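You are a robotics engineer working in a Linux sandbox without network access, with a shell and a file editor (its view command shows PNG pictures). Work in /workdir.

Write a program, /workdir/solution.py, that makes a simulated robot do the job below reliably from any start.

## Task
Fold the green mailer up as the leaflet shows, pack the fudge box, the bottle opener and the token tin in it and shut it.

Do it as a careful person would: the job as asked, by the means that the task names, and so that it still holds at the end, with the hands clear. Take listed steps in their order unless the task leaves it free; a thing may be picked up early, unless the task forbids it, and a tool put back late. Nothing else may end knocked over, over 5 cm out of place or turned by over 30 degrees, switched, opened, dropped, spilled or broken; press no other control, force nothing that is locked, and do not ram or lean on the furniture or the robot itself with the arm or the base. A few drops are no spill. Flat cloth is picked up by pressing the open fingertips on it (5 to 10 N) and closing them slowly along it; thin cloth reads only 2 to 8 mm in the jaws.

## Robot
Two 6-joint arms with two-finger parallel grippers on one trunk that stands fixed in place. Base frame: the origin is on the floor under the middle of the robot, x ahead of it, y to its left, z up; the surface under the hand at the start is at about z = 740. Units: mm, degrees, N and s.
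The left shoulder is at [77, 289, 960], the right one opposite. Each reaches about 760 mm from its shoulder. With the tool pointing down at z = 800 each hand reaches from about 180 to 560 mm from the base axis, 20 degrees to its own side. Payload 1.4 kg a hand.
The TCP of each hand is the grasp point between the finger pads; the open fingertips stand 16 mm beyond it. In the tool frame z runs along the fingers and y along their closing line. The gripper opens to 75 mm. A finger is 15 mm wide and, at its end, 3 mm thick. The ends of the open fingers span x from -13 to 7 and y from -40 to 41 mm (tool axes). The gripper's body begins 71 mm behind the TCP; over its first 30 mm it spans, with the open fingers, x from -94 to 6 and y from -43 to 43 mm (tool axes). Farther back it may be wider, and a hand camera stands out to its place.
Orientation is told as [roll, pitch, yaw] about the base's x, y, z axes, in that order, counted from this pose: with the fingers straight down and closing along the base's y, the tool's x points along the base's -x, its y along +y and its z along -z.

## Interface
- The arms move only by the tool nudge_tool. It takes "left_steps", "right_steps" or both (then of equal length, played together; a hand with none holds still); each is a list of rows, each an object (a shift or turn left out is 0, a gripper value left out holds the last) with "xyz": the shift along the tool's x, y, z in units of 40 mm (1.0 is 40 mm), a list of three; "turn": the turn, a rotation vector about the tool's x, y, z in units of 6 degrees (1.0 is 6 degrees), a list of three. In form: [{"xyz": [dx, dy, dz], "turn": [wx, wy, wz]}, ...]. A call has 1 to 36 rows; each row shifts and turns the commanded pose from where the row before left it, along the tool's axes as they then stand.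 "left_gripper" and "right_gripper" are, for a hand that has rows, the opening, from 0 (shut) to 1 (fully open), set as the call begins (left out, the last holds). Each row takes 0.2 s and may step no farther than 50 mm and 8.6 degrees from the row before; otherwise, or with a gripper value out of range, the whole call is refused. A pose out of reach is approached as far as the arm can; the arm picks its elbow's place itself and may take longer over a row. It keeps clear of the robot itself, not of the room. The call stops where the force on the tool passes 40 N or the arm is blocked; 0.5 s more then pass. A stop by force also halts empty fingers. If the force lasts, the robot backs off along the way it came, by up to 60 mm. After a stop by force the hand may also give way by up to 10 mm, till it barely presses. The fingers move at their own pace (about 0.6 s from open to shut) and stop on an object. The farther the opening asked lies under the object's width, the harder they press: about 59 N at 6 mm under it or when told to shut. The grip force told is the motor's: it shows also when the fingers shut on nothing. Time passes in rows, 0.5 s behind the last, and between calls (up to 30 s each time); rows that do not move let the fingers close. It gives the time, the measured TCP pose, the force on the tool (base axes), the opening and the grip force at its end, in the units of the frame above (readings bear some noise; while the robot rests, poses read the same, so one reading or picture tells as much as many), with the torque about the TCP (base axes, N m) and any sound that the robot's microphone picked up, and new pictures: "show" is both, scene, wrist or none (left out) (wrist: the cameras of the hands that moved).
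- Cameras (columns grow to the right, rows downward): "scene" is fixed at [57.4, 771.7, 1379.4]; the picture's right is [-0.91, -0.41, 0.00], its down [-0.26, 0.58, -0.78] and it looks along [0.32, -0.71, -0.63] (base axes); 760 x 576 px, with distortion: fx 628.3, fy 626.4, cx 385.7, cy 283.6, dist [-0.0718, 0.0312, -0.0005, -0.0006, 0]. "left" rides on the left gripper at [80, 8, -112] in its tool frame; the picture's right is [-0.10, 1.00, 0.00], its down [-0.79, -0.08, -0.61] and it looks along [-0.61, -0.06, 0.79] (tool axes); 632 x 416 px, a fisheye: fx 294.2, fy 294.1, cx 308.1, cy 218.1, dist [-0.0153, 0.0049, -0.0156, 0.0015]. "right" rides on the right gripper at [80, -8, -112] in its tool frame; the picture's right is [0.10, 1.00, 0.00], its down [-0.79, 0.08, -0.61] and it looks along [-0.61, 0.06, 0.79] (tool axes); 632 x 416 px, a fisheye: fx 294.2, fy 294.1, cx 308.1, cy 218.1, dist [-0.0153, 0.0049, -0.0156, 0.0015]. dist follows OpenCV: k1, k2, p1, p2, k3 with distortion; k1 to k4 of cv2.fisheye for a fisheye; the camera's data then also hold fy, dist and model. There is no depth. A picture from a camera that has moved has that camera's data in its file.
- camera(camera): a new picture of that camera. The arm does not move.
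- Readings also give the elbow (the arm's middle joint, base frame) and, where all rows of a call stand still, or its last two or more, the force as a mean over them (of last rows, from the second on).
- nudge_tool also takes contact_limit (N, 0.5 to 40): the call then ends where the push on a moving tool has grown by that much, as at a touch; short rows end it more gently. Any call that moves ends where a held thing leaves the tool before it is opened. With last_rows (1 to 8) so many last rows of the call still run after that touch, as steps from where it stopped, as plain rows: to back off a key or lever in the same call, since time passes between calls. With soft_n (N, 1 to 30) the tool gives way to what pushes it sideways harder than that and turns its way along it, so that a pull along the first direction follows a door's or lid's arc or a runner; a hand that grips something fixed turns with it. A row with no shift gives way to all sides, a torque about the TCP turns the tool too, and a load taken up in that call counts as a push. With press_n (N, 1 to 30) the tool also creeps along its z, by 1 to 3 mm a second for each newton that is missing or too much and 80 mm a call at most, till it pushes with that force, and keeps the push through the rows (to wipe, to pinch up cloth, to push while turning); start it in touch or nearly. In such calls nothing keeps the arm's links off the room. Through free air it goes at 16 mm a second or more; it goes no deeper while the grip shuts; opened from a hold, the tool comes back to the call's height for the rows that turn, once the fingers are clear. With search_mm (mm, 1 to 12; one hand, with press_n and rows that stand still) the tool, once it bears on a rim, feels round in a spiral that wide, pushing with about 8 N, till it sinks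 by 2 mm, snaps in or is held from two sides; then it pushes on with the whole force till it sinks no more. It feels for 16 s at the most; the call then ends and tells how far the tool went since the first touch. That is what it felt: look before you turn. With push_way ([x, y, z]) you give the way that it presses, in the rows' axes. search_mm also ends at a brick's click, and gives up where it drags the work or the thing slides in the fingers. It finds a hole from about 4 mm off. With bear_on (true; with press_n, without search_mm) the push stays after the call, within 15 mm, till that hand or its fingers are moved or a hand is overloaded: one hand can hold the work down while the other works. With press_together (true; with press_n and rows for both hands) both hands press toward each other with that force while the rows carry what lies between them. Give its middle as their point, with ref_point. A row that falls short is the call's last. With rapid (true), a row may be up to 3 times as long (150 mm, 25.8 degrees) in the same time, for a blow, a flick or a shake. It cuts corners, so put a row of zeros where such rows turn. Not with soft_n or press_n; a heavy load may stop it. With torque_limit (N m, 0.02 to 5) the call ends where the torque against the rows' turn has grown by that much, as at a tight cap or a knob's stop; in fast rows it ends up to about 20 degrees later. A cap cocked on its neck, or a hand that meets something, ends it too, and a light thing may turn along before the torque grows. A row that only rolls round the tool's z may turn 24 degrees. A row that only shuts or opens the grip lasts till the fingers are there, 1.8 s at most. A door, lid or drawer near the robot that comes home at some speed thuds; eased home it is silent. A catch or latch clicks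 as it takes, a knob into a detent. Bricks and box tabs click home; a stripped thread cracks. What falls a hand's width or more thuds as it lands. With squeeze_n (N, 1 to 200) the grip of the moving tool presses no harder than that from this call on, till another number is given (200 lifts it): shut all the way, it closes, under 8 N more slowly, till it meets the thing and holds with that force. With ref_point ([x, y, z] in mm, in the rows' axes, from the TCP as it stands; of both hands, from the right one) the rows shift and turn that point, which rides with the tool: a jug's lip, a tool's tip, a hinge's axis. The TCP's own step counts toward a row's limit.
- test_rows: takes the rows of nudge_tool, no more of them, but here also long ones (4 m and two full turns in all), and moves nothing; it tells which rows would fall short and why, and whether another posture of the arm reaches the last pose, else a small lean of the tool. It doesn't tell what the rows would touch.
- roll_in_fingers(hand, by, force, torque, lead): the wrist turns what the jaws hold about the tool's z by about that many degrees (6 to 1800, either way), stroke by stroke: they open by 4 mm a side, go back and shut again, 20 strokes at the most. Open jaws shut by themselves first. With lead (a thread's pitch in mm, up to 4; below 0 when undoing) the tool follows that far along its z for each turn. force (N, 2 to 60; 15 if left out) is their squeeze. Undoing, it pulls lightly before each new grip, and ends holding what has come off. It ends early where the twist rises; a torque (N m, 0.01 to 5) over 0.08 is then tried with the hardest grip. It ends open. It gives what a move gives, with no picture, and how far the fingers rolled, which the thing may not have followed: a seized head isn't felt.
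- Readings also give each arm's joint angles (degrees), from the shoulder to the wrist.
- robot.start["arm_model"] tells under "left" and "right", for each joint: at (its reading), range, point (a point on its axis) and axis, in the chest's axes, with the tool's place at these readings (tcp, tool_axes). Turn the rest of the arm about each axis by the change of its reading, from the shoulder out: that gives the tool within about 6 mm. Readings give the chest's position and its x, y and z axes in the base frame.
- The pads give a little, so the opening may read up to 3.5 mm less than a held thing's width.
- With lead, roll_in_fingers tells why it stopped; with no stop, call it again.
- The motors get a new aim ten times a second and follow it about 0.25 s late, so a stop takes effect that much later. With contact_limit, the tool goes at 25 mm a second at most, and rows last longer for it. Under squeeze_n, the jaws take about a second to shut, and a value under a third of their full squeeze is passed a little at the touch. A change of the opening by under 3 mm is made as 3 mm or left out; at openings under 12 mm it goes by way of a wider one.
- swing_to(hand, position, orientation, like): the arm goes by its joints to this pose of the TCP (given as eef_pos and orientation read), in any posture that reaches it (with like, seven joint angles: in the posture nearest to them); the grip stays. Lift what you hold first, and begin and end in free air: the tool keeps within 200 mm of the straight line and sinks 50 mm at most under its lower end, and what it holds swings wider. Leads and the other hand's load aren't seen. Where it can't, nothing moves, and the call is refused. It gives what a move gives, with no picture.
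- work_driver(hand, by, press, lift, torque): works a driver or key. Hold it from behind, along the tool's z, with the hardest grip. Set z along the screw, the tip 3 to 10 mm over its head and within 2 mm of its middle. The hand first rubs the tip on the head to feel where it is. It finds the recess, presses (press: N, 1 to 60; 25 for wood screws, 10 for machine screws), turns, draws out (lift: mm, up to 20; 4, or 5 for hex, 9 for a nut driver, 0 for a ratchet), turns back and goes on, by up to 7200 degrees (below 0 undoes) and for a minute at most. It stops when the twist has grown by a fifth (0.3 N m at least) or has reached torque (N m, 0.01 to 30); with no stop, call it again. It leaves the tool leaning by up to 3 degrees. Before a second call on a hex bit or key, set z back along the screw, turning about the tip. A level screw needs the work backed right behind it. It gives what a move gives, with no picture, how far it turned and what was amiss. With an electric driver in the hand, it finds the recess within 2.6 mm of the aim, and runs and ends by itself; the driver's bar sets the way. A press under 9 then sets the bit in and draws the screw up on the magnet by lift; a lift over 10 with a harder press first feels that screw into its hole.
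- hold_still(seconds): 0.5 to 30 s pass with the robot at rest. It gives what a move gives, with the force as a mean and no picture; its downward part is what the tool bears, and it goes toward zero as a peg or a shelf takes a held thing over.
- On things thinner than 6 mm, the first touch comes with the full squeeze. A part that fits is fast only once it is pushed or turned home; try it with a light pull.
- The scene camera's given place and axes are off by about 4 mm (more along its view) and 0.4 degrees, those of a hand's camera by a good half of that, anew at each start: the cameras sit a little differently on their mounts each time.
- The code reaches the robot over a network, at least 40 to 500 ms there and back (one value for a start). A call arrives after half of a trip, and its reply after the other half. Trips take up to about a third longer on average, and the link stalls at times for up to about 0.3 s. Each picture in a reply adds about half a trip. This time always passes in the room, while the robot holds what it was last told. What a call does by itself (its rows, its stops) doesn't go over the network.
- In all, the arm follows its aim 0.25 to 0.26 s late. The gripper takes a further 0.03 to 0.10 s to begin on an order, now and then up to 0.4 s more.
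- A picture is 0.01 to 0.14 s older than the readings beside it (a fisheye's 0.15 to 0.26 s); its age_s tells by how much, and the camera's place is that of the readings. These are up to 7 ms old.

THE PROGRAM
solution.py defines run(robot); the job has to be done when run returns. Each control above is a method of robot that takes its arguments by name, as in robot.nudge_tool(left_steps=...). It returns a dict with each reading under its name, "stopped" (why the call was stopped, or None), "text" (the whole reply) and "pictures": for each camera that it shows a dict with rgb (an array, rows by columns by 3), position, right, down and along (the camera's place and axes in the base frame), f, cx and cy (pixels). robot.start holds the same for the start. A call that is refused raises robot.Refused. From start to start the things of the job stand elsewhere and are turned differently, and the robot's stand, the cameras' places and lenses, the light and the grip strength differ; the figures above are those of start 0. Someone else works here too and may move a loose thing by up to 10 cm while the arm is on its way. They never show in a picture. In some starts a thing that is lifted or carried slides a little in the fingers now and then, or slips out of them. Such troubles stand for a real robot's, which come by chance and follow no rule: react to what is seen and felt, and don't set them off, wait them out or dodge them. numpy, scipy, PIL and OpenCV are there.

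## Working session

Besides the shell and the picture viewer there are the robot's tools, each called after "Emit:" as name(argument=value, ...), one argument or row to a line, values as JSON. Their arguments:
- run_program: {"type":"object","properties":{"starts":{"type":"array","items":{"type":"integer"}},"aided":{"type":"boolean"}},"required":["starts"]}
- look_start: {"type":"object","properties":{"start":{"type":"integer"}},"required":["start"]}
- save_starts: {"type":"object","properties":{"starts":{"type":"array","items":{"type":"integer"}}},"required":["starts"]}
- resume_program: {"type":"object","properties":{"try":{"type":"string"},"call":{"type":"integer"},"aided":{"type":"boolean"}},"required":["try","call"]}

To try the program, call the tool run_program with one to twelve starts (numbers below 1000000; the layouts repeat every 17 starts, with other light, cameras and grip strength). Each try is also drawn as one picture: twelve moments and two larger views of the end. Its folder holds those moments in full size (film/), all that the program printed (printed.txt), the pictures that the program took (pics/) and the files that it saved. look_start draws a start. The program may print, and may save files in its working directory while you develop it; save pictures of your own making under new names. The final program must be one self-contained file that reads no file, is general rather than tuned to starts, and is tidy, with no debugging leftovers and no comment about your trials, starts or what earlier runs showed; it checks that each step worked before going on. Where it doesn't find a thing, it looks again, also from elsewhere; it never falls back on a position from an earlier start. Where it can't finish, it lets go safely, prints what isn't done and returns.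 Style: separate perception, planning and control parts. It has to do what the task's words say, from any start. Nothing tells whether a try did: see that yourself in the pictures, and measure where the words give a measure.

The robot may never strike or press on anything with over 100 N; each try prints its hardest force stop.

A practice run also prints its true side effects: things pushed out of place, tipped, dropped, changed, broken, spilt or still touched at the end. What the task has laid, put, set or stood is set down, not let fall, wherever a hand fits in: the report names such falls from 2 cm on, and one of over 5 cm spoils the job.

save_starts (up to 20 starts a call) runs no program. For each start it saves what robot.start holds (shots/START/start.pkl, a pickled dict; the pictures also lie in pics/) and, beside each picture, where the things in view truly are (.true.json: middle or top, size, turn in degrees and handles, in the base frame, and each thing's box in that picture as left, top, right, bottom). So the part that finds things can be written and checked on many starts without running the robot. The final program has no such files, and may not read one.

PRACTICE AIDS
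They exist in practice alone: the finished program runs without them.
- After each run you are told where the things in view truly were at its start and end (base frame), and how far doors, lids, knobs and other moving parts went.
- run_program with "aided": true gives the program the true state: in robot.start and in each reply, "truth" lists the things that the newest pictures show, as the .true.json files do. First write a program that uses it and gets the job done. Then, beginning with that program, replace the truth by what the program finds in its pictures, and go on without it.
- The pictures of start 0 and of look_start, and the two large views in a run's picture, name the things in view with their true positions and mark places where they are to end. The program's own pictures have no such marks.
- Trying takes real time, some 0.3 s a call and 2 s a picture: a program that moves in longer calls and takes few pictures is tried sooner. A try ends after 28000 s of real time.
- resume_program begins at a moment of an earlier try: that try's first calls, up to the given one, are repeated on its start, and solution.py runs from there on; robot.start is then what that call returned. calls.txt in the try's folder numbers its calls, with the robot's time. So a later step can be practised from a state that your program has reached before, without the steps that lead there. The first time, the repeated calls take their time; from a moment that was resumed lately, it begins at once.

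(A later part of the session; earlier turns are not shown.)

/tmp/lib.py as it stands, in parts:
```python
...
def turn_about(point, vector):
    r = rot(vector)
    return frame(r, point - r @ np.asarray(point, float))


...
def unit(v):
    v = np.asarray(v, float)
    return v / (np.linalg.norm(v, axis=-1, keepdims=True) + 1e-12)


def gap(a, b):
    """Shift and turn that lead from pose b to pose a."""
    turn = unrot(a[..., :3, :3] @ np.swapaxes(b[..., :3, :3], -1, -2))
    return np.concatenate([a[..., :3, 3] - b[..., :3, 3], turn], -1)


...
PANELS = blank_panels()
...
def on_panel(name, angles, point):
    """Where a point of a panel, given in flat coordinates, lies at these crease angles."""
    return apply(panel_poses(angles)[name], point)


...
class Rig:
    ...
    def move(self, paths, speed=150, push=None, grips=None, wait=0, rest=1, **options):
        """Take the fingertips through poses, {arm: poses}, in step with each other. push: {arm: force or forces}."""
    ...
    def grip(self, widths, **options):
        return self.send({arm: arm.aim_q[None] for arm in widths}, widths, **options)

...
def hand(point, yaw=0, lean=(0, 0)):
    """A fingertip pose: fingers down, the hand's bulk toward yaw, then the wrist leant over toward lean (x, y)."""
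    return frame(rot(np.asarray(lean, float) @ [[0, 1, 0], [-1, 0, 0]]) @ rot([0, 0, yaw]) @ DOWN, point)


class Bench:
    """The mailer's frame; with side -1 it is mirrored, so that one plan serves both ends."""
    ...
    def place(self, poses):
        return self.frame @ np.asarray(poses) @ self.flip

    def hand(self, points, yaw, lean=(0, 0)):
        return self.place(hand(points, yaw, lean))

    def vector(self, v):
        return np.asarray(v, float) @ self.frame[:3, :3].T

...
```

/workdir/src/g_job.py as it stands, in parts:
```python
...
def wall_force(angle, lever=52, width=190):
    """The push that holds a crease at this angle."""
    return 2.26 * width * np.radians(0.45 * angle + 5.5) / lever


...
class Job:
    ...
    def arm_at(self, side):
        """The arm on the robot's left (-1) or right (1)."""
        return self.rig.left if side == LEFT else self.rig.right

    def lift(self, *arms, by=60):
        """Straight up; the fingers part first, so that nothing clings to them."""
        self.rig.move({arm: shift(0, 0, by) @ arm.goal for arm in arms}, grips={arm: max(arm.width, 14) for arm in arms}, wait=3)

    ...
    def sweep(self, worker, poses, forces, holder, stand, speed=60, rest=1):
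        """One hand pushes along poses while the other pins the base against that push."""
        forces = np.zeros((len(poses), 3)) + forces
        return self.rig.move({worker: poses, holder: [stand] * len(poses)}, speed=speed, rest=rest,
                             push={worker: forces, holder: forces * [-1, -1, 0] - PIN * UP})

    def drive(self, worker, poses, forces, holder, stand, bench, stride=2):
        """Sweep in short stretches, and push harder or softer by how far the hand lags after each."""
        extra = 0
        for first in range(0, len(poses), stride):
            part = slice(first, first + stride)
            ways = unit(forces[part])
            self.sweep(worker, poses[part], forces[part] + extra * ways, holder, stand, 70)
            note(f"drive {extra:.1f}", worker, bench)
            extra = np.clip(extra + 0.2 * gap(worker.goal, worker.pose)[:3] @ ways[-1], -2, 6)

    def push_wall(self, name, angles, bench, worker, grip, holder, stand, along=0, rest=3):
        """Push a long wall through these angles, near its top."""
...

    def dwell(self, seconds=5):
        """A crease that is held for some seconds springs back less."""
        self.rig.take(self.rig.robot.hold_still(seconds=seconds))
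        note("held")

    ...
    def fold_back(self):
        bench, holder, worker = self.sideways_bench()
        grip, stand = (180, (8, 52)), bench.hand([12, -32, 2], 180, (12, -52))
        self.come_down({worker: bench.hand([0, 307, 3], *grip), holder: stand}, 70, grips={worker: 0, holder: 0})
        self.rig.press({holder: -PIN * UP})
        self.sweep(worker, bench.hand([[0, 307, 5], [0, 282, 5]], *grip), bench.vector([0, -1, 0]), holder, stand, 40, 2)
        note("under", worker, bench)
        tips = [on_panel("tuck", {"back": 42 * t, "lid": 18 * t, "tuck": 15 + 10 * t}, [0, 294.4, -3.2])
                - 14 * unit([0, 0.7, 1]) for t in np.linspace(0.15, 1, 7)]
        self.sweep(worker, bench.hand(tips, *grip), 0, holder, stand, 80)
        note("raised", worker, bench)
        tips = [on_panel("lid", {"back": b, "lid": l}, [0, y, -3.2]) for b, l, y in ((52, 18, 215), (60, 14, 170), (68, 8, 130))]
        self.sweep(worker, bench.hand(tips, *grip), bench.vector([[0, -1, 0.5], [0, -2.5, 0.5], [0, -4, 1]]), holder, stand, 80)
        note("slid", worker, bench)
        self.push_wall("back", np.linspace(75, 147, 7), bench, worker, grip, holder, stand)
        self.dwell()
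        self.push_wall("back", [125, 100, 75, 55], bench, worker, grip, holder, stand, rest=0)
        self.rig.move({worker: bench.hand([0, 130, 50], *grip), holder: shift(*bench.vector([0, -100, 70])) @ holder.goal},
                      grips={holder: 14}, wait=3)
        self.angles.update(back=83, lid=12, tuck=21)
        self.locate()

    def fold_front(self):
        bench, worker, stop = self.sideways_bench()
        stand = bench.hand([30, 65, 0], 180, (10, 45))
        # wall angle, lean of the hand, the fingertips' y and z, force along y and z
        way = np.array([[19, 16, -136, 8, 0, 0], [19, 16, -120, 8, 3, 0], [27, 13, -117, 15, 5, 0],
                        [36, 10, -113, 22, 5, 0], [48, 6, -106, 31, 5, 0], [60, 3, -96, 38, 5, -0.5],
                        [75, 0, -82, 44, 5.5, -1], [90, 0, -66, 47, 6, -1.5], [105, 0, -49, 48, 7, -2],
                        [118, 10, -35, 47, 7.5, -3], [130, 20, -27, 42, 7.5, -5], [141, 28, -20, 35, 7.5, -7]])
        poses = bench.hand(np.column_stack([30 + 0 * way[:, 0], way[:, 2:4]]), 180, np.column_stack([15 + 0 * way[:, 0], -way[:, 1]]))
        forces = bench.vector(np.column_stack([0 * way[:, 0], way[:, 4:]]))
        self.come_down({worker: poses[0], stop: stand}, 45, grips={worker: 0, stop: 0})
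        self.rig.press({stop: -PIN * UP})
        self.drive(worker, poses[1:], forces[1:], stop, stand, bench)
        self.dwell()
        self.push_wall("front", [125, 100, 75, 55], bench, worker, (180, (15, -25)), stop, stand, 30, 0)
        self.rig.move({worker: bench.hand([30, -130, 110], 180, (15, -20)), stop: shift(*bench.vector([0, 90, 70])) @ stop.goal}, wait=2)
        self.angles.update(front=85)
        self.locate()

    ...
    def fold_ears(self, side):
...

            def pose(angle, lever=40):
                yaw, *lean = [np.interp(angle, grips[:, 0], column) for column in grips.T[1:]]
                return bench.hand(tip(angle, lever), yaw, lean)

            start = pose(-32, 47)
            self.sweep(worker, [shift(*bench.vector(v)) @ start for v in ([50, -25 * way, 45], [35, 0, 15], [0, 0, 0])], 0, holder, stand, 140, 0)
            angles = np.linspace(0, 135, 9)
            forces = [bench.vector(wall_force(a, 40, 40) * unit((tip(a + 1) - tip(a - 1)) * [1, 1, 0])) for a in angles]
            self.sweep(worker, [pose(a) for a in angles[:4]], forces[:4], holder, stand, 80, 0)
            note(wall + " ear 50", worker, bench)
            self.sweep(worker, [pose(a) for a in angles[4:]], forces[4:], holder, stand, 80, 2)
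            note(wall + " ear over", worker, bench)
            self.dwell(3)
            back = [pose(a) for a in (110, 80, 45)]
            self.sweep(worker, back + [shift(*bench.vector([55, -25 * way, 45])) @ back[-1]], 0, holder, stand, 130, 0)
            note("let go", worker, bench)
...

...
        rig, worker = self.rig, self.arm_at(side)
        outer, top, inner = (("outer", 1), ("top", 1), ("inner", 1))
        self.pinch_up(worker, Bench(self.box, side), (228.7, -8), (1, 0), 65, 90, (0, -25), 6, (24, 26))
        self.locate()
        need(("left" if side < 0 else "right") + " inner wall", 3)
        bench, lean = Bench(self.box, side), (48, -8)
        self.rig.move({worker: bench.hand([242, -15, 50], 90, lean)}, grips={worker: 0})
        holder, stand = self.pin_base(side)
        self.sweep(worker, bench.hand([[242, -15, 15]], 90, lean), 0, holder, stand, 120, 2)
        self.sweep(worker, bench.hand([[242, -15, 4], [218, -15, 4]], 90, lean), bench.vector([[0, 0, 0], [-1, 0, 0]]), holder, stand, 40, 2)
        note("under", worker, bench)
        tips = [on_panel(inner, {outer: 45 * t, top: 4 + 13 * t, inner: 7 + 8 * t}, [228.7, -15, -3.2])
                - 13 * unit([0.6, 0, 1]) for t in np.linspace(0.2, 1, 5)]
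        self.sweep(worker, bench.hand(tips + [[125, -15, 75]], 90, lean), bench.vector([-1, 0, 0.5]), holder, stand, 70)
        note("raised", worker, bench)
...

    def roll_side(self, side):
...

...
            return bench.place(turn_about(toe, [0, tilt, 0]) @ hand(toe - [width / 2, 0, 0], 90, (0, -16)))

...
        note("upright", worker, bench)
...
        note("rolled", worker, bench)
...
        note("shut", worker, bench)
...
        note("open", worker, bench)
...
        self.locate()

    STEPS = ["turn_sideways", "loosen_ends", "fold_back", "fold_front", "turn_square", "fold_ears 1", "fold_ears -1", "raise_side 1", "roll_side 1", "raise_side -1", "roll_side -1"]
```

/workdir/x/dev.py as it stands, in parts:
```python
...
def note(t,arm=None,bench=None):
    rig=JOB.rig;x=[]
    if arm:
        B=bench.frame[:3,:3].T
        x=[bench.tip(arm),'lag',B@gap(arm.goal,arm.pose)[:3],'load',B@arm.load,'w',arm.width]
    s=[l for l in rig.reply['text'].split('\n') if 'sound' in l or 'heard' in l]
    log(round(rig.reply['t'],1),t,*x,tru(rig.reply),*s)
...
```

```bash
cd /workdir
python3 - <<'E'
p='src/g_job.py';s=open(p).read()
s=s.replace("wall_force(a, 40, 58)","wall_force(a, 40, 40)")
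s=s.replace("    def roll_side(self, side):","    def raise_side(self, side):")
i=s.index("        rig.grip({worker: 50})");j=s.index("    STEPS =")
new='''        self.held = stand

    def roll_side(self, side):
        rig, worker, holder, stand, bench = self.rig, self.arm_at(side), self.arm_at(-side), self.held, Bench(self.box, side)

        def straddle(width, tilt, height, out=0):
            toe = np.array([100.5 + out, -20, height])
            return bench.place(turn_about(toe, [0, tilt, 0]) @ hand(toe - [width / 2, 0, 0], 90, (0, -16)))

        rig.grip({worker: 47})
        self.sweep(worker, [straddle(47, 48, 53, 8)], bench.vector([-2, 0, 0]), holder, stand, 80)
        note("upright", worker, bench)
        self.sweep(worker, [straddle(47, 32, 53, 2), straddle(47, 18, 54)], bench.vector([-1, 0, -1.5]), holder, stand, 80, 2)
        note("rolled", worker, bench)
        push = np.array([-1, 0, -2.0])
        for tilt, height in ((12, 52), (5, 44), (0, 33)):
            push[0] += 0.25 * (gap(worker.goal, worker.pose)[:3] @ bench.vector([1, 0, 0]))
            self.sweep(worker, [straddle(47, tilt, height)], bench.vector(push), holder, stand, 60, 2)
            note(f"down {push[0]:.1f}", worker, bench)
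            push += [-0.7, 0, -0.7]
        rig.move({worker: straddle(11, 0, 18)}, push={worker: bench.vector([-3, 0, -6])}, speed=25, grips={worker: 0}, squeeze_n=14, rest=3)
        note("shut", worker, bench)
        rig.move({worker: straddle(11, 0, 14)}, push={worker: bench.vector([0, 0, -16])}, speed=5, rest=2)
        note("pressed", worker, bench)
        rig.grip({worker: 0}, squeeze_n=40)
        note("hard", worker, bench)
        rig.move({worker: straddle(11, 0, 18)}, grips={worker: 30}, squeeze_n=200, rest=3)
        note("open", worker, bench)
        self.lift(worker, holder, by=100)
        self.locate()

'''
s=s[:i]+new+s[j:]
s=s.replace('"roll_side 1", "roll_side -1"','"raise_side 1", "roll_side 1", "raise_side -1", "roll_side -1"')
open(p,'w').write(s)
E
./mk "31:roll_side 1" "raise_side 1" "roll_side 1"
```

```text
resume 031_start16 call 168 t 371.6 371.6 roll_side_1.pkl
dry ok 34 calls 58 s
roll_side sweep(worker, [straddle(47, tilt, height)], bench.vecto: 8 j5m-j5m
roll_side rig.move({worker: straddle(11, 0, 18)}, push={worker: bench.: 14 j5m-j5m
```

Emit:
resume_program(
  try="031_start16",
  call=168,
  aided=true,
)

```text
start 16: the program ran to its end; ended at 440 s after 37 calls; force stops 0; side effects: none; picture: runs/032_start16/film.png
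truly, at the start (base frame, mm): green mailer middle [448.0, 8.0, 741.0], turned -94.0 degrees; fudge box middle [599.0, 433.0, 748.0], turned 173.0 degrees; green mailer inside top [452.0, 7.0, 743.0], turned -94.0 degrees; bottle opener middle [699.0, -274.0, 748.0], turned -14.0 degrees; token tin middle [587.0, -212.0, 748.0], turned 62.0 degrees; green mailer left front ear middle [367.0, 134.0, 741.0], turned to -0.0 degrees (shut 90.0, open 0.0); green mailer front wall middle [358.0, 13.0, 741.0], turned to -0.0 degrees (shut 90.0, open 0.0); green mailer left outer wall middle [456.0, 137.0, 741.0], turned to -0.0 degrees (shut 90.0, open 0.0); green mailer left wall top middle [459.0, 172.0, 741.0], turned to 0.0 degrees (shut 90.0, open 0.0); green mailer right front ear middle [351.0, -108.0, 741.0], turned to -0.0 degrees (shut 90.0, open 0.0); green mailer left inner wall middle [461.0, 206.0, 741.0], turned to 0.0 degrees (shut 90.0, open 0.0); green mailer left back ear middle [545.0, 123.0, 741.0], turned to 0.0 degrees (shut 90.0, open 0.0); green mailer right outer wall middle [440.0, -122.0, 741.0], turned to -0.0 degrees (shut 90.0, open 0.0); green mailer back wall middle [538.0, 2.0, 741.0], turned to -0.0 degrees (shut 90.0, open 0.0); green mailer right wall top middle [437.0, -157.0, 741.0], turned to 0.0 degrees (shut 90.0, open 0.0); green mailer right inner wall middle [435.0, -191.0, 741.0], turned to 0.0 degrees (shut 90.0, open 0.0)
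truly, at the end (base frame, mm): green mailer middle [392.0, 10.0, 741.0], turned -89.0 degrees; fudge box middle [599.0, 433.0, 748.0], turned 173.0 degrees; green mailer inside top [396.0, 10.0, 743.0], turned -89.0 degrees; bottle opener middle [699.0, -274.0, 748.0], turned -14.0 degrees; token tin middle [587.0, -212.0, 748.0], turned 62.0 degrees; green mailer right inner wall middle [394.0, -102.0, 819.0], turned to 62.3 degrees (shut 90.0, open 0.0); green mailer right wall top middle [394.0, -126.0, 796.0], turned to 24.8 degrees (shut 90.0, open 0.0); green mailer right front ear middle [348.0, -89.0, 779.0], turned to 83.2 degrees (shut 90.0, open 0.0); green mailer left front ear middle [346.0, 107.0, 779.0], turned to 83.5 degrees (shut 90.0, open 0.0); green mailer front wall middle [322.0, 9.0, 771.0], turned to 69.7 degrees (shut 90.0, open 0.0); green mailer right outer wall middle [394.0, -107.0, 767.0], turned to 54.7 degrees (shut 90.0, open 0.0); green mailer right lid wing middle [482.0, -99.0, 858.0], turned to 0.3 degrees (shut 90.0, open 0.0); green mailer right back ear middle [438.0, -88.0, 779.0], turned to 81.5 degrees (shut 90.0, open 0.0); green mailer lid middle [480.0, 11.0, 858.0], turned to 11.6 degrees (shut 90.0, open 0.0); green mailer left back ear middle [436.0, 110.0, 779.0], turned to 78.7 degrees (shut 90.0, open 0.0); green mailer back wall middle [462.0, 11.0, 771.0], turned to 70.3 degrees (shut 90.0, open 0.0)
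truly, parts that move: green mailer left front ear turns from 90 (shut) to 0 (open) degrees: -0 at the start, -0.8 to 145.9 on the way, 83.5 at the end; green mailer front wall turns from 90 (shut) to 0 (open) degrees: -0 at the start, -0 to 86.7 on the way, 69.7 at the end; green mailer left outer wall turns from 90 (shut) to 0 (open) degrees: -0 at the start, -0 to 0.1 on the way, 0 at the end; green mailer left wall top turns from 90 (shut) to 0 (open) degrees: 0 at the start, 0 to 0.3 on the way, 0.3 at the end; green mailer right front ear turns from 90 (shut) to 0 (open) degrees: -0 at the start, -0.8 to 144.6 on the way, 83.2 at the end; green mailer left inner wall turns from 90 (shut) to 0 (open) degrees: 0 at the start, 0 to 0 on the way, -0 at the end; green mailer left back ear turns from 90 (shut) to 0 (open) degrees: 0 at the start, -0.7 to 137.6 on the way, 78.7 at the end; green mailer right outer wall turns from 90 (shut) to 0 (open) degrees: -0 at the start, -0.2 to 97.5 on the way, 54.7 at the end
```

```bash
cd /workdir; ./lg | grep -v -E "landed|gathered|again"
```

```text
== raise_side 1 371.6 | 
385.4 shut [200 -4.9 6] lag [-1.3 -3.1 -4.5] load [0.5 -0.4 -18.6] w 60.7 | 
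387.2 tilted [193.2 -5.4 19.4] lag [2.8 -2.6 -3.6] load [-1.8 -1.1 -12.6] w 60.1 | R inner=24.3 R top=2.7
392.3 shut [198.8 -4.3 7.3] lag [-0.1 -3.7 -4.7] load [1.7 -0.4 -16.3] w 60.1 | 
394.1 tilted [193.4 -5.5 20.2] lag [2 -2.5 -3.4] load [-1.8 -0.7 -13.7] w 57.8 | R inner=31
397.4 pinched [218 -5.6 78] lag [2.4 -2.4 -1.2] load [1.1 -0.5 -1.6] w 74.9 | R inner=9.5
397.4 located | 
414.3 under [223.3 -14.4 2.6] lag [-5.3 -0.6 1.4] load [-4.6 1.4 -2.7] w 0 | back=74.2 front=73.4
417.8 raised [124.7 -14.6 76.9] lag [0.3 -0.4 -2] load [-3 2 -1.3] w 0 | R back ear=82.5 R inner=14.7 R outer=69.8 R top=4.3
== roll_side 1 417.8 | 
420.8 upright [92.9 -29.3 70.2] lag [-0.1 9.3 0.3] load [-8.1 6.7 -3.1] w 46.5 | R back ear=114.3 R front ear=112.4 R inner=24.3 R outer=96.3 R top=13.4
423.7 rolled [72.5 -19.4 65.8] lag [5.6 -0.6 -4.6] load [-0.5 0.2 -3.1] w 46.9 | R back ear=116.9 R front ear=116.5 R inner=28.9 R outer=97.4 R top=51.4 back=71.1 front=70.9
425.5 down 0.4 [72.9 -19.1 61.3] lag [4.6 -0.9 -4.4] load [0.2 0.7 -4.3] w 46.9 | R back ear=115.8 R front ear=115.4 R inner=45.1 R top=47
427.3 down 0.8 [71.5 -16.6 52.5] lag [5.6 -3.4 -6.5] load [0.9 0.4 -5.5] w 46.9 | R back ear=109.7 R front ear=109.4 R inner=81.1 R top=28.8 back=69.9 front=69.8
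429 down 1.6 [72 -14.9 48.6] lag [5 -5.1 -15.6] load [0.1 2.7 -12] w 46.9 | R back ear=102.8 R front ear=102.8 R inner=90.8 R outer=94.7 R top=26.4
431.4 shut [75.4 -15.1 44.8] lag [19.6 -4.9 -26.9] load [-4.8 6.8 -24.8] w 43.9 | R back ear=97 R front ear=97 R inner=101 R outer=92.7 R top=22.1
433.4 pressed [79.9 -18.4 38] lag [15.1 -1.6 -24] load [-2.9 7 -34.3] w 42.9 | R back ear=95.9 R front ear=95.9 R inner=103.4
434.4 hard [81.3 -18.3 37.7] lag [13.7 -1.7 -23.7] load [-3.1 7.2 -34.6] w 41.2 | R back ear=92.9 R front ear=92.9 R inner=106.2 R outer=91 R top=20.4
436.2 open [79.7 -13.6 44.1] lag [15.3 -6.4 -26.1] load [-1.2 5.2 -15.7] w 39.6 | R back ear=89.3 R front ear=89.3 R inner=109.3 R outer=89.5
438.9 located | M=[392 10 741 -89 0] R back ear=81.5 R front ear=83.2 R inner=62.3 R outer=54.7 R top=24.8 lid=11.6
== end 438.9 | 
```

```bash
cd /workdir
python3 - <<'E'
p='src/g_job.py';s=open(p).read()
s=s.replace('''    def dwell(self''','''    def flatten(self, name, bench, worker, grips, holder, stand, along=0):
        """Press a long wall that leans far in almost flat, so that it springs back to upright."""
        def tip(angle):
            return on_panel(name, {name: angle}, [along, np.sign(PANELS[name][1][1]) * 112, -2])

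        angles = np.array([148, 154, 160, 160, 160, 160])
        forces = [(wall_force(a) + 0.3 * (a - 138)) * unit(tip(a + 1) - tip(a - 1)) for a in angles]
        self.drive(worker, bench.hand([tip(a) for a in angles], *grips), bench.vector(forces), holder, stand, bench, 1)

    def dwell(self''')
s=s.replace('''        self.push_wall("back", np.linspace(75, 147, 7), bench, worker, grip, holder, stand)
        self.dwell()
        self.push_wall("back", [125, 100, 75, 55], bench, worker, grip, holder, stand, rest=0)
''','''        self.push_wall("back", np.linspace(75, 140, 6), bench, worker, grip, holder, stand, rest=0)
        self.flatten("back", bench, worker, (180, (8, 40)), holder, stand)
        self.push_wall("back", [140, 120, 100, 85, 70], bench, worker, grip, holder, stand, rest=0)
''')
s=s.replace('''        self.dwell()
        self.push_wall("front", [125, 100, 75, 55], bench''','''        self.flatten("front", bench, worker, (180, (15, -28)), stop, stand, 30)
        self.push_wall("front", [140, 120, 100, 85, 70], bench''')
s=s.replace("[[19, 16, -136, 8, 0, 0], [19, 16, -120, 8, 3, 0], [27, 13, -117, 15, 5, 0],","[[19, 16, -136, 5, 0, 0], [19, 16, -120, 5, 4, 0], [27, 13, -118, 11, 6, 0],")
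s=s.replace("[36, 10, -113, 22, 5, 0], [48, 6, -106, 31, 5, 0], [60, 3, -96, 38, 5, -0.5],","[36, 10, -115, 17, 6, 0], [48, 6, -108, 25, 6, 0], [60, 3, -98, 32, 6, -0.5],")
s=s.replace("[75, 0, -82, 44, 5.5, -1], [90, 0, -66, 47, 6, -1.5]","[75, 0, -83, 39, 6, -1], [90, 0, -67, 44, 6, -1.5]")
s=s.replace('''            self.sweep(worker, poses[part], forces[part] + extra * ways, holder, stand, 70)
            note(f"drive {extra:.1f}", worker, bench)
            extra = np.clip(extra + 0.2 * gap(worker.goal, worker.pose)[:3] @ ways[-1], -2, 6)''','''            self.sweep(worker, poses[part], forces[part] + extra * ways + aside * bench.vector([1, 0, 0]), holder, stand, 70)
            note(f"drive {extra:.1f} {aside:.1f}", worker, bench)
            lag = gap(worker.goal, worker.pose)[:3]
            extra = np.clip(extra + gain * lag @ ways[-1], -2, 9)
            aside = np.clip(aside + 0.1 * lag @ bench.vector([1, 0, 0]), -3, 3)''')
s=s.replace("        extra = 0\n","        extra = aside = 0\n").replace("bench, stride=2):","bench, stride=2, gain=0.15):").replace("holder, stand, bench, 1)","holder, stand, bench, 1, 0.4)")
s=s.replace("self.angles.update(back=83, lid=12, tuck=21)","self.angles.update(back=92, lid=0, tuck=21)").replace("self.angles.update(front=85)","self.angles.update(front=92)")
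open(p,'w').write(s)
E
./mk 24 fold_back turn_square | grep -v "fold_front.*left"
```

```text
resume 024_start16 call 106 t 214.0 214.0 fold_back.pkl
dry ok 38 calls 72 s
fold_front drive(worker, poses[1:], forces[1:], stop, stand, bench >self.sweep(worker, poses[part]: right tuck:j5m=0
fold_front drive(worker, poses[1:], forces[1:], stop, stand, bench >self.sweep(worker, poses[part]: right tuck:j5m=7
turn_square rig.move({arm: blend(box, target, np.linspace(0, 1, 7)): left lid:body=4 tuck:j5m=5
```

Emit:
resume_program(
  try="024_start16",
  call=106,
  aided=true,
)

```text
start 16: the program ran to its end; ended at 294 s after 41 calls; force stops 0; side effects: none; picture: runs/033_start16/film.png
truly, at the start (base frame, mm): green mailer middle [448.0, 8.0, 741.0], turned -94.0 degrees; fudge box middle [599.0, 433.0, 748.0], turned 173.0 degrees; green mailer inside top [452.0, 7.0, 743.0], turned -94.0 degrees; bottle opener middle [699.0, -274.0, 748.0], turned -14.0 degrees; token tin middle [587.0, -212.0, 748.0], turned 62.0 degrees; green mailer left front ear middle [367.0, 134.0, 741.0], turned to -0.0 degrees (shut 90.0, open 0.0); green mailer front wall middle [358.0, 13.0, 741.0], turned to -0.0 degrees (shut 90.0, open 0.0); green mailer left outer wall middle [456.0, 137.0, 741.0], turned to -0.0 degrees (shut 90.0, open 0.0); green mailer left wall top middle [459.0, 172.0, 741.0], turned to 0.0 degrees (shut 90.0, open 0.0); green mailer right front ear middle [351.0, -108.0, 741.0], turned to -0.0 degrees (shut 90.0, open 0.0); green mailer left inner wall middle [461.0, 206.0, 741.0], turned to 0.0 degrees (shut 90.0, open 0.0); green mailer left back ear middle [545.0, 123.0, 741.0], turned to 0.0 degrees (shut 90.0, open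 0.0); green mailer right outer wall middle [440.0, -122.0, 741.0], turned to -0.0 degrees (shut 90.0, open 0.0); green mailer back wall middle [538.0, 2.0, 741.0], turned to -0.0 degrees (shut 90.0, open 0.0); green mailer right wall top middle [437.0, -157.0, 741.0], turned to 0.0 degrees (shut 90.0, open 0.0); green mailer right inner wall middle [435.0, -191.0, 741.0], turned to 0.0 degrees (shut 90.0, open 0.0)
truly, at the end (base frame, mm): green mailer middle [395.0, 0.0, 741.0], turned -90.0 degrees; fudge box middle [599.0, 433.0, 748.0], turned 173.0 degrees; green mailer inside top [399.0, 0.0, 743.0], turned -90.0 degrees; bottle opener middle [699.0, -274.0, 748.0], turned -14.0 degrees; token tin middle [587.0, -212.0, 748.0], turned 62.0 degrees; green mailer front wall middle [334.0, 0.0, 773.0], turned to 86.1 degrees (shut 90.0, open 0.0); green mailer left front ear middle [319.0, 116.0, 771.0], turned to -35.7 degrees (shut 90.0, open 0.0); green mailer lid middle [467.0, 1.0, 861.0], turned to -9.8 degrees (shut 90.0, open 0.0); green mailer left lid wing middle [467.0, 111.0, 862.0], turned to 0.7 degrees (shut 90.0, open 0.0); green mailer back wall middle [455.0, 1.0, 773.0], turned to 88.7 degrees (shut 90.0, open 0.0); green mailer left outer wall middle [395.0, 130.0, 742.0], turned to 0.1 degrees (shut 90.0, open 0.0); green mailer tuck flap middle [475.0, 1.0, 945.0], turned to 18.2 degrees (shut 90.0, open 0.0); green mailer left wall top middle [395.0, 165.0, 742.0], turned to 0.3 degrees (shut 90.0, open 0.0); green mailer right front ear middle [319.0, -116.0, 771.0], turned to -35.7 degrees (shut 90.0, open 0.0); green mailer left inner wall middle [395.0, 200.0, 742.0], turned to -0.0 degrees (shut 90.0, open 0.0); green mailer right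 lid wing middle [467.0, -110.0, 862.0], turned to 0.3 degrees (shut 90.0, open 0.0)
truly, parts that move: green mailer left front ear turns from 90 (shut) to 0 (open) degrees: -0 at the start, -72.7 to -0 on the way, -35.7 at the end; green mailer front wall turns from 90 (shut) to 0 (open) degrees: -0 at the start, -0 to 161.9 on the way, 86.1 at the end; green mailer left outer wall turns from 90 (shut) to 0 (open) degrees: -0 at the start, -1.3 to 0.1 on the way, 0.1 at the end; green mailer left wall top turns from 90 (shut) to 0 (open) degrees: 0 at the start, 0 to 0.4 on the way, 0.3 at the end; green mailer right front ear turns from 90 (shut) to 0 (open) degrees: -0 at the start, -72.7 to 0.2 on the way, -35.7 at the end; green mailer left inner wall turns from 90 (shut) to 0 (open) degrees: 0 at the start, 0 to 0 on the way, -0 at the end; green mailer left back ear turns from 90 (shut) to 0 (open) degrees: 0 at the start, -72.7 to 0.2 on the way, -38.1 at the end; green mailer right outer wall turns from 90 (shut) to 0 (open) degrees: -0 at the start, -0 to 0.1 on the way, 0.1 at the end
```

```bash
cd /workdir; ./lg | grep -v -E "landed|gathered|again"
```

```text
== fold_back 214 | 
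225.3 under [1 280.2 2.7] lag [-1 1.8 2.3] load [0 -1 -0.3] w 0 | M=[419 3 741 -6 0] front=19.5 tuck flap=21.1
229.3 raised [-1.6 171.1 186.2] lag [1.6 -6.5 2.2] load [-0.5 -2.1 0.5] w 0 | back=44.1 lid=13.2 tuck flap=30.5
232.2 slid [2.1 85.4 73.2] lag [-2.1 3.5 -6.8] load [-2.8 -5.4 -1.2] w 0 | back=71 lid=3.5 tuck flap=21.3
234.2 pushed [5.9 15.3 42.2] lag [-5.9 6.7 -4] load [-2.2 -6.4 -6.8] w 0 | L back ear=-4.7 R back ear=-4.7 back=137.9 lid=1.4
236.1 drive 0 0 [5.1 10.2 37.6] lag [-5.1 5.6 -5.4] load [-2.2 -8.7 -12.4] w 0 | L back ear=-21.6 R back ear=-21.6 back=144.6 lid=-4.6
237.3 drive 0.5 -0.5 [6.1 8 32.3] lag [-6.2 4.8 -4.8] load [-3.7 -9.8 -15.5] w 0 | L back ear=-28.7 R back ear=-28.7 back=147.7 lid=-9.2 tuck flap=19.5
238.5 drive 1.2 -1.1 [6.7 6.4 27.1] lag [-6.7 3.9 -4.6] load [-4.5 -10.2 -19.5] w 0 | L back ear=-46 R back ear=-46 back=152.2 lid=-15.9
239.7 drive 2.3 -1.8 [6.5 3.7 21.3] lag [-6.5 6.7 1.2] load [-3.1 -7.5 -18.7] w 0 | L back ear=-70.7 R back ear=-70.7 back=159.1 lid=-26.3 tuck flap=18.2
240.9 drive 0.8 -2.4 [6.1 4.2 21.3] lag [-6.1 6.1 1.2] load [-3.9 -7.1 -17.5] w 0 | L back ear=-72.1 R back ear=-72.1
242.1 drive -0.6 -3 [5.9 4.6 21.5] lag [-5.9 5.8 1] load [-4.6 -6.7 -16.2] w 0 | 
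244.8 pushed [-3.6 79.7 51] lag [3.6 1.3 -2.3] load [2.8 2.2 0.5] w 0 | L back ear=-38.2 M=[421 5 741 -6 0] R back ear=-38.2 back=92.1 lid=-9.8 tuck flap=_
247.6 located | front=21 tuck flap=18.2
== fold_front 247.6 | 
255.9 drive 0 0 [35.7 -112 13.4] lag [-5.7 -6 -2.4] load [-1.9 6.1 -4.5] w 0 | M=[420 8 742 -8 0] back=90.7 front=25.8 tuck flap=_
257.5 drive -0.9 -0.6 [35.8 -107.9 28.8] lag [-5.8 -0.1 -3.8] load [-3.2 6.4 -5.6] w 0 | M=[419 8 744 -8 2] front=34.2
259.1 drive -0.9 -1.1 [37.8 -98.4 41.7] lag [-7.8 15.4 -2.7] load [-5.4 9.5 -7] w 0 | front=48.3
260.8 drive 1.4 -1.9 [33.5 -41.1 55] lag [-3.5 -7.9 -7] load [-2.9 7.4 -5] w 0 | front=105.8
263 drive 0.6 -2.3 [37.8 -25.8 38.6] lag [-7.8 -1.2 3.4] load [-3 6.2 -1.4] w 0 | M=[416 6 742 -12 0] front=130.8
264.6 drive 0.2 -3 [36 -20.5 35.7] lag [-6 0.5 -0.7] load [-5.3 8.6 -6.4] w 0 | L front ear=-3.1 L outer=-1.3 R front ear=-3.2 front=138.2
265.8 drive 0 0 [37.9 -19.2 32.5] lag [-7.9 3.4 -0.3] load [-3.6 13.1 -16.2] w 0 | L front ear=-8.6 R front ear=-8.6 front=141.7
267.1 drive 0.9 -0.8 [36.8 -16.9 29.8] lag [-6.8 4.1 -2.3] load [-5.2 15.3 -21.6] w 0 | L front ear=-17.9 R front ear=-17.9 front=145.8
268.4 drive 2.5 -1.5 [36.2 -15.7 27] lag [-6.2 5.4 -4.5] load [-6.5 16.8 -27.7] w 0 | L front ear=-26.9 R front ear=-26.9 front=149.1
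269.6 drive 5 -2.1 [36.1 -14.3 25.3] lag [-6.1 3.9 -2.8] load [-6.4 16.6 -28.8] w 0 | L front ear=-36.2 R front ear=-36.2 front=151.9
270.8 drive 6.7 -2.7 [35.5 -13.1 22.6] lag [-5.5 2.7 -0] load [-6.3 15.8 -28.6] w 0 | L front ear=-51.2 R front ear=-51.2 front=156
272 drive 7.1 -3 [35.3 -11.3 18.6] lag [-5.3 1 3.9] load [-5 12.7 -25.4] w 0 | L front ear=-72.7 R front ear=-72.7 front=161.9
274.2 pushed [30 -82.2 45.8] lag [0 1.2 2.9] load [0.7 -1.2 2.5] w 0 | L front ear=-35.7 M=[420 7 741 -9 0] R front ear=-35.7 front=92.3
276.7 located | tuck flap=18.2
== turn_square 276.7 | 
285.6 gripped [46.1 -64.7 41.5] lag [-1.1 1.7 0.4] load [-0.5 -0.1 -1.3] w 2.6 | back=89.4 front=85.9 R back ear=_ tuck flap=_
293.1 located | M=[395 0 741 -90 0] tuck flap=18.2 L outer=_
== end 293.1 | 
```

```bash
cd /workdir; ls; wc -l src/*.py x/*.py; cat mk
```

```text
cam.py
col0.py
col1.py
col2.py
col3.py
col4.py
dry.py
fit0.pkl
fit0.py
fit1.py
fit2.py
fit3.py
fit4.py
hull.py
last
lg
lib0.py
mk
mont.py
pics
plan.py
runs
shots
solution.py
src
start0
t1.py
t2.py
top.py
x
   78 src/a_geom.py
   73 src/b_kin.py
   74 src/c_cam.py
   84 src/d_mailer.py
   38 src/e_see.py
  235 src/f_ctl.py
  322 src/g_job.py
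   13 x/base.py
   61 x/cal.py
   16 x/dbg.py
   39 x/dev.py
   35 x/e1.py
   40 x/e10.py
   28 x/e11.py
   19 x/e12.py
   26 x/e2.py
   15 x/e3.py
   37 x/e4.py
   30 x/e5.py
   49 x/e6.py
   21 x/e7.py
   32 x/e8.py
   30 x/e9.py
   30 x/kin.py
 1425 total
#!/usr/bin/env python3
"""./mk RUN[:mark] FIRST LAST [noaid]: RUN = run number, 'cal' or '-'"""
import sys,glob,os,pickle,subprocess
os.chdir('/workdir');run,first,last=sys.argv[1:4];aid='noaid' not in sys.argv;frm=None;start=16
if run=='cal': frm='cal';print('resume 005_start16 call 35')
elif run[0]=='-': start=int(run[1:] or 16)
else:
    run,_,m=run.partition(':');d=glob.glob(f'/workdir/runs/{int(run):03d}_*')[0];start=int(d.split('start')[1])
    frm=f"{d}/{(m or first).replace(' ','_')}.pkl"
    if not os.path.exists(frm): frm=d+'/end.pkl'
    t=pickle.load(open(frm,'rb'))['t'];C=[l.split() for l in open(d+'/calls.txt') if l.split() and l.split()[0].isdigit()]
    c=min(C,key=lambda c:abs(float(c[1])-t));print('resume',os.path.basename(d),'call',c[0],'t',t,c[1],os.path.basename(frm))
src=''.join(open(f).read() for f in sorted(glob.glob('src/[a-y]_*.py')))
open('/tmp/lib.py','w').write(src)
open('solution.py','w').write(src+open('x/dbg.py').read()+open('x/cal.py').read()+f'FROM={frm!r};FIRST={first!r};LAST={last!r};AID={aid}\n'+open('x/dev.py').read())
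if 'nodry' not in sys.argv: print(subprocess.run(['python3','dry.py',str(start%17)],capture_output=True,text=True,stdin=subprocess.DEVNULL,).stdout[-3500:])
```

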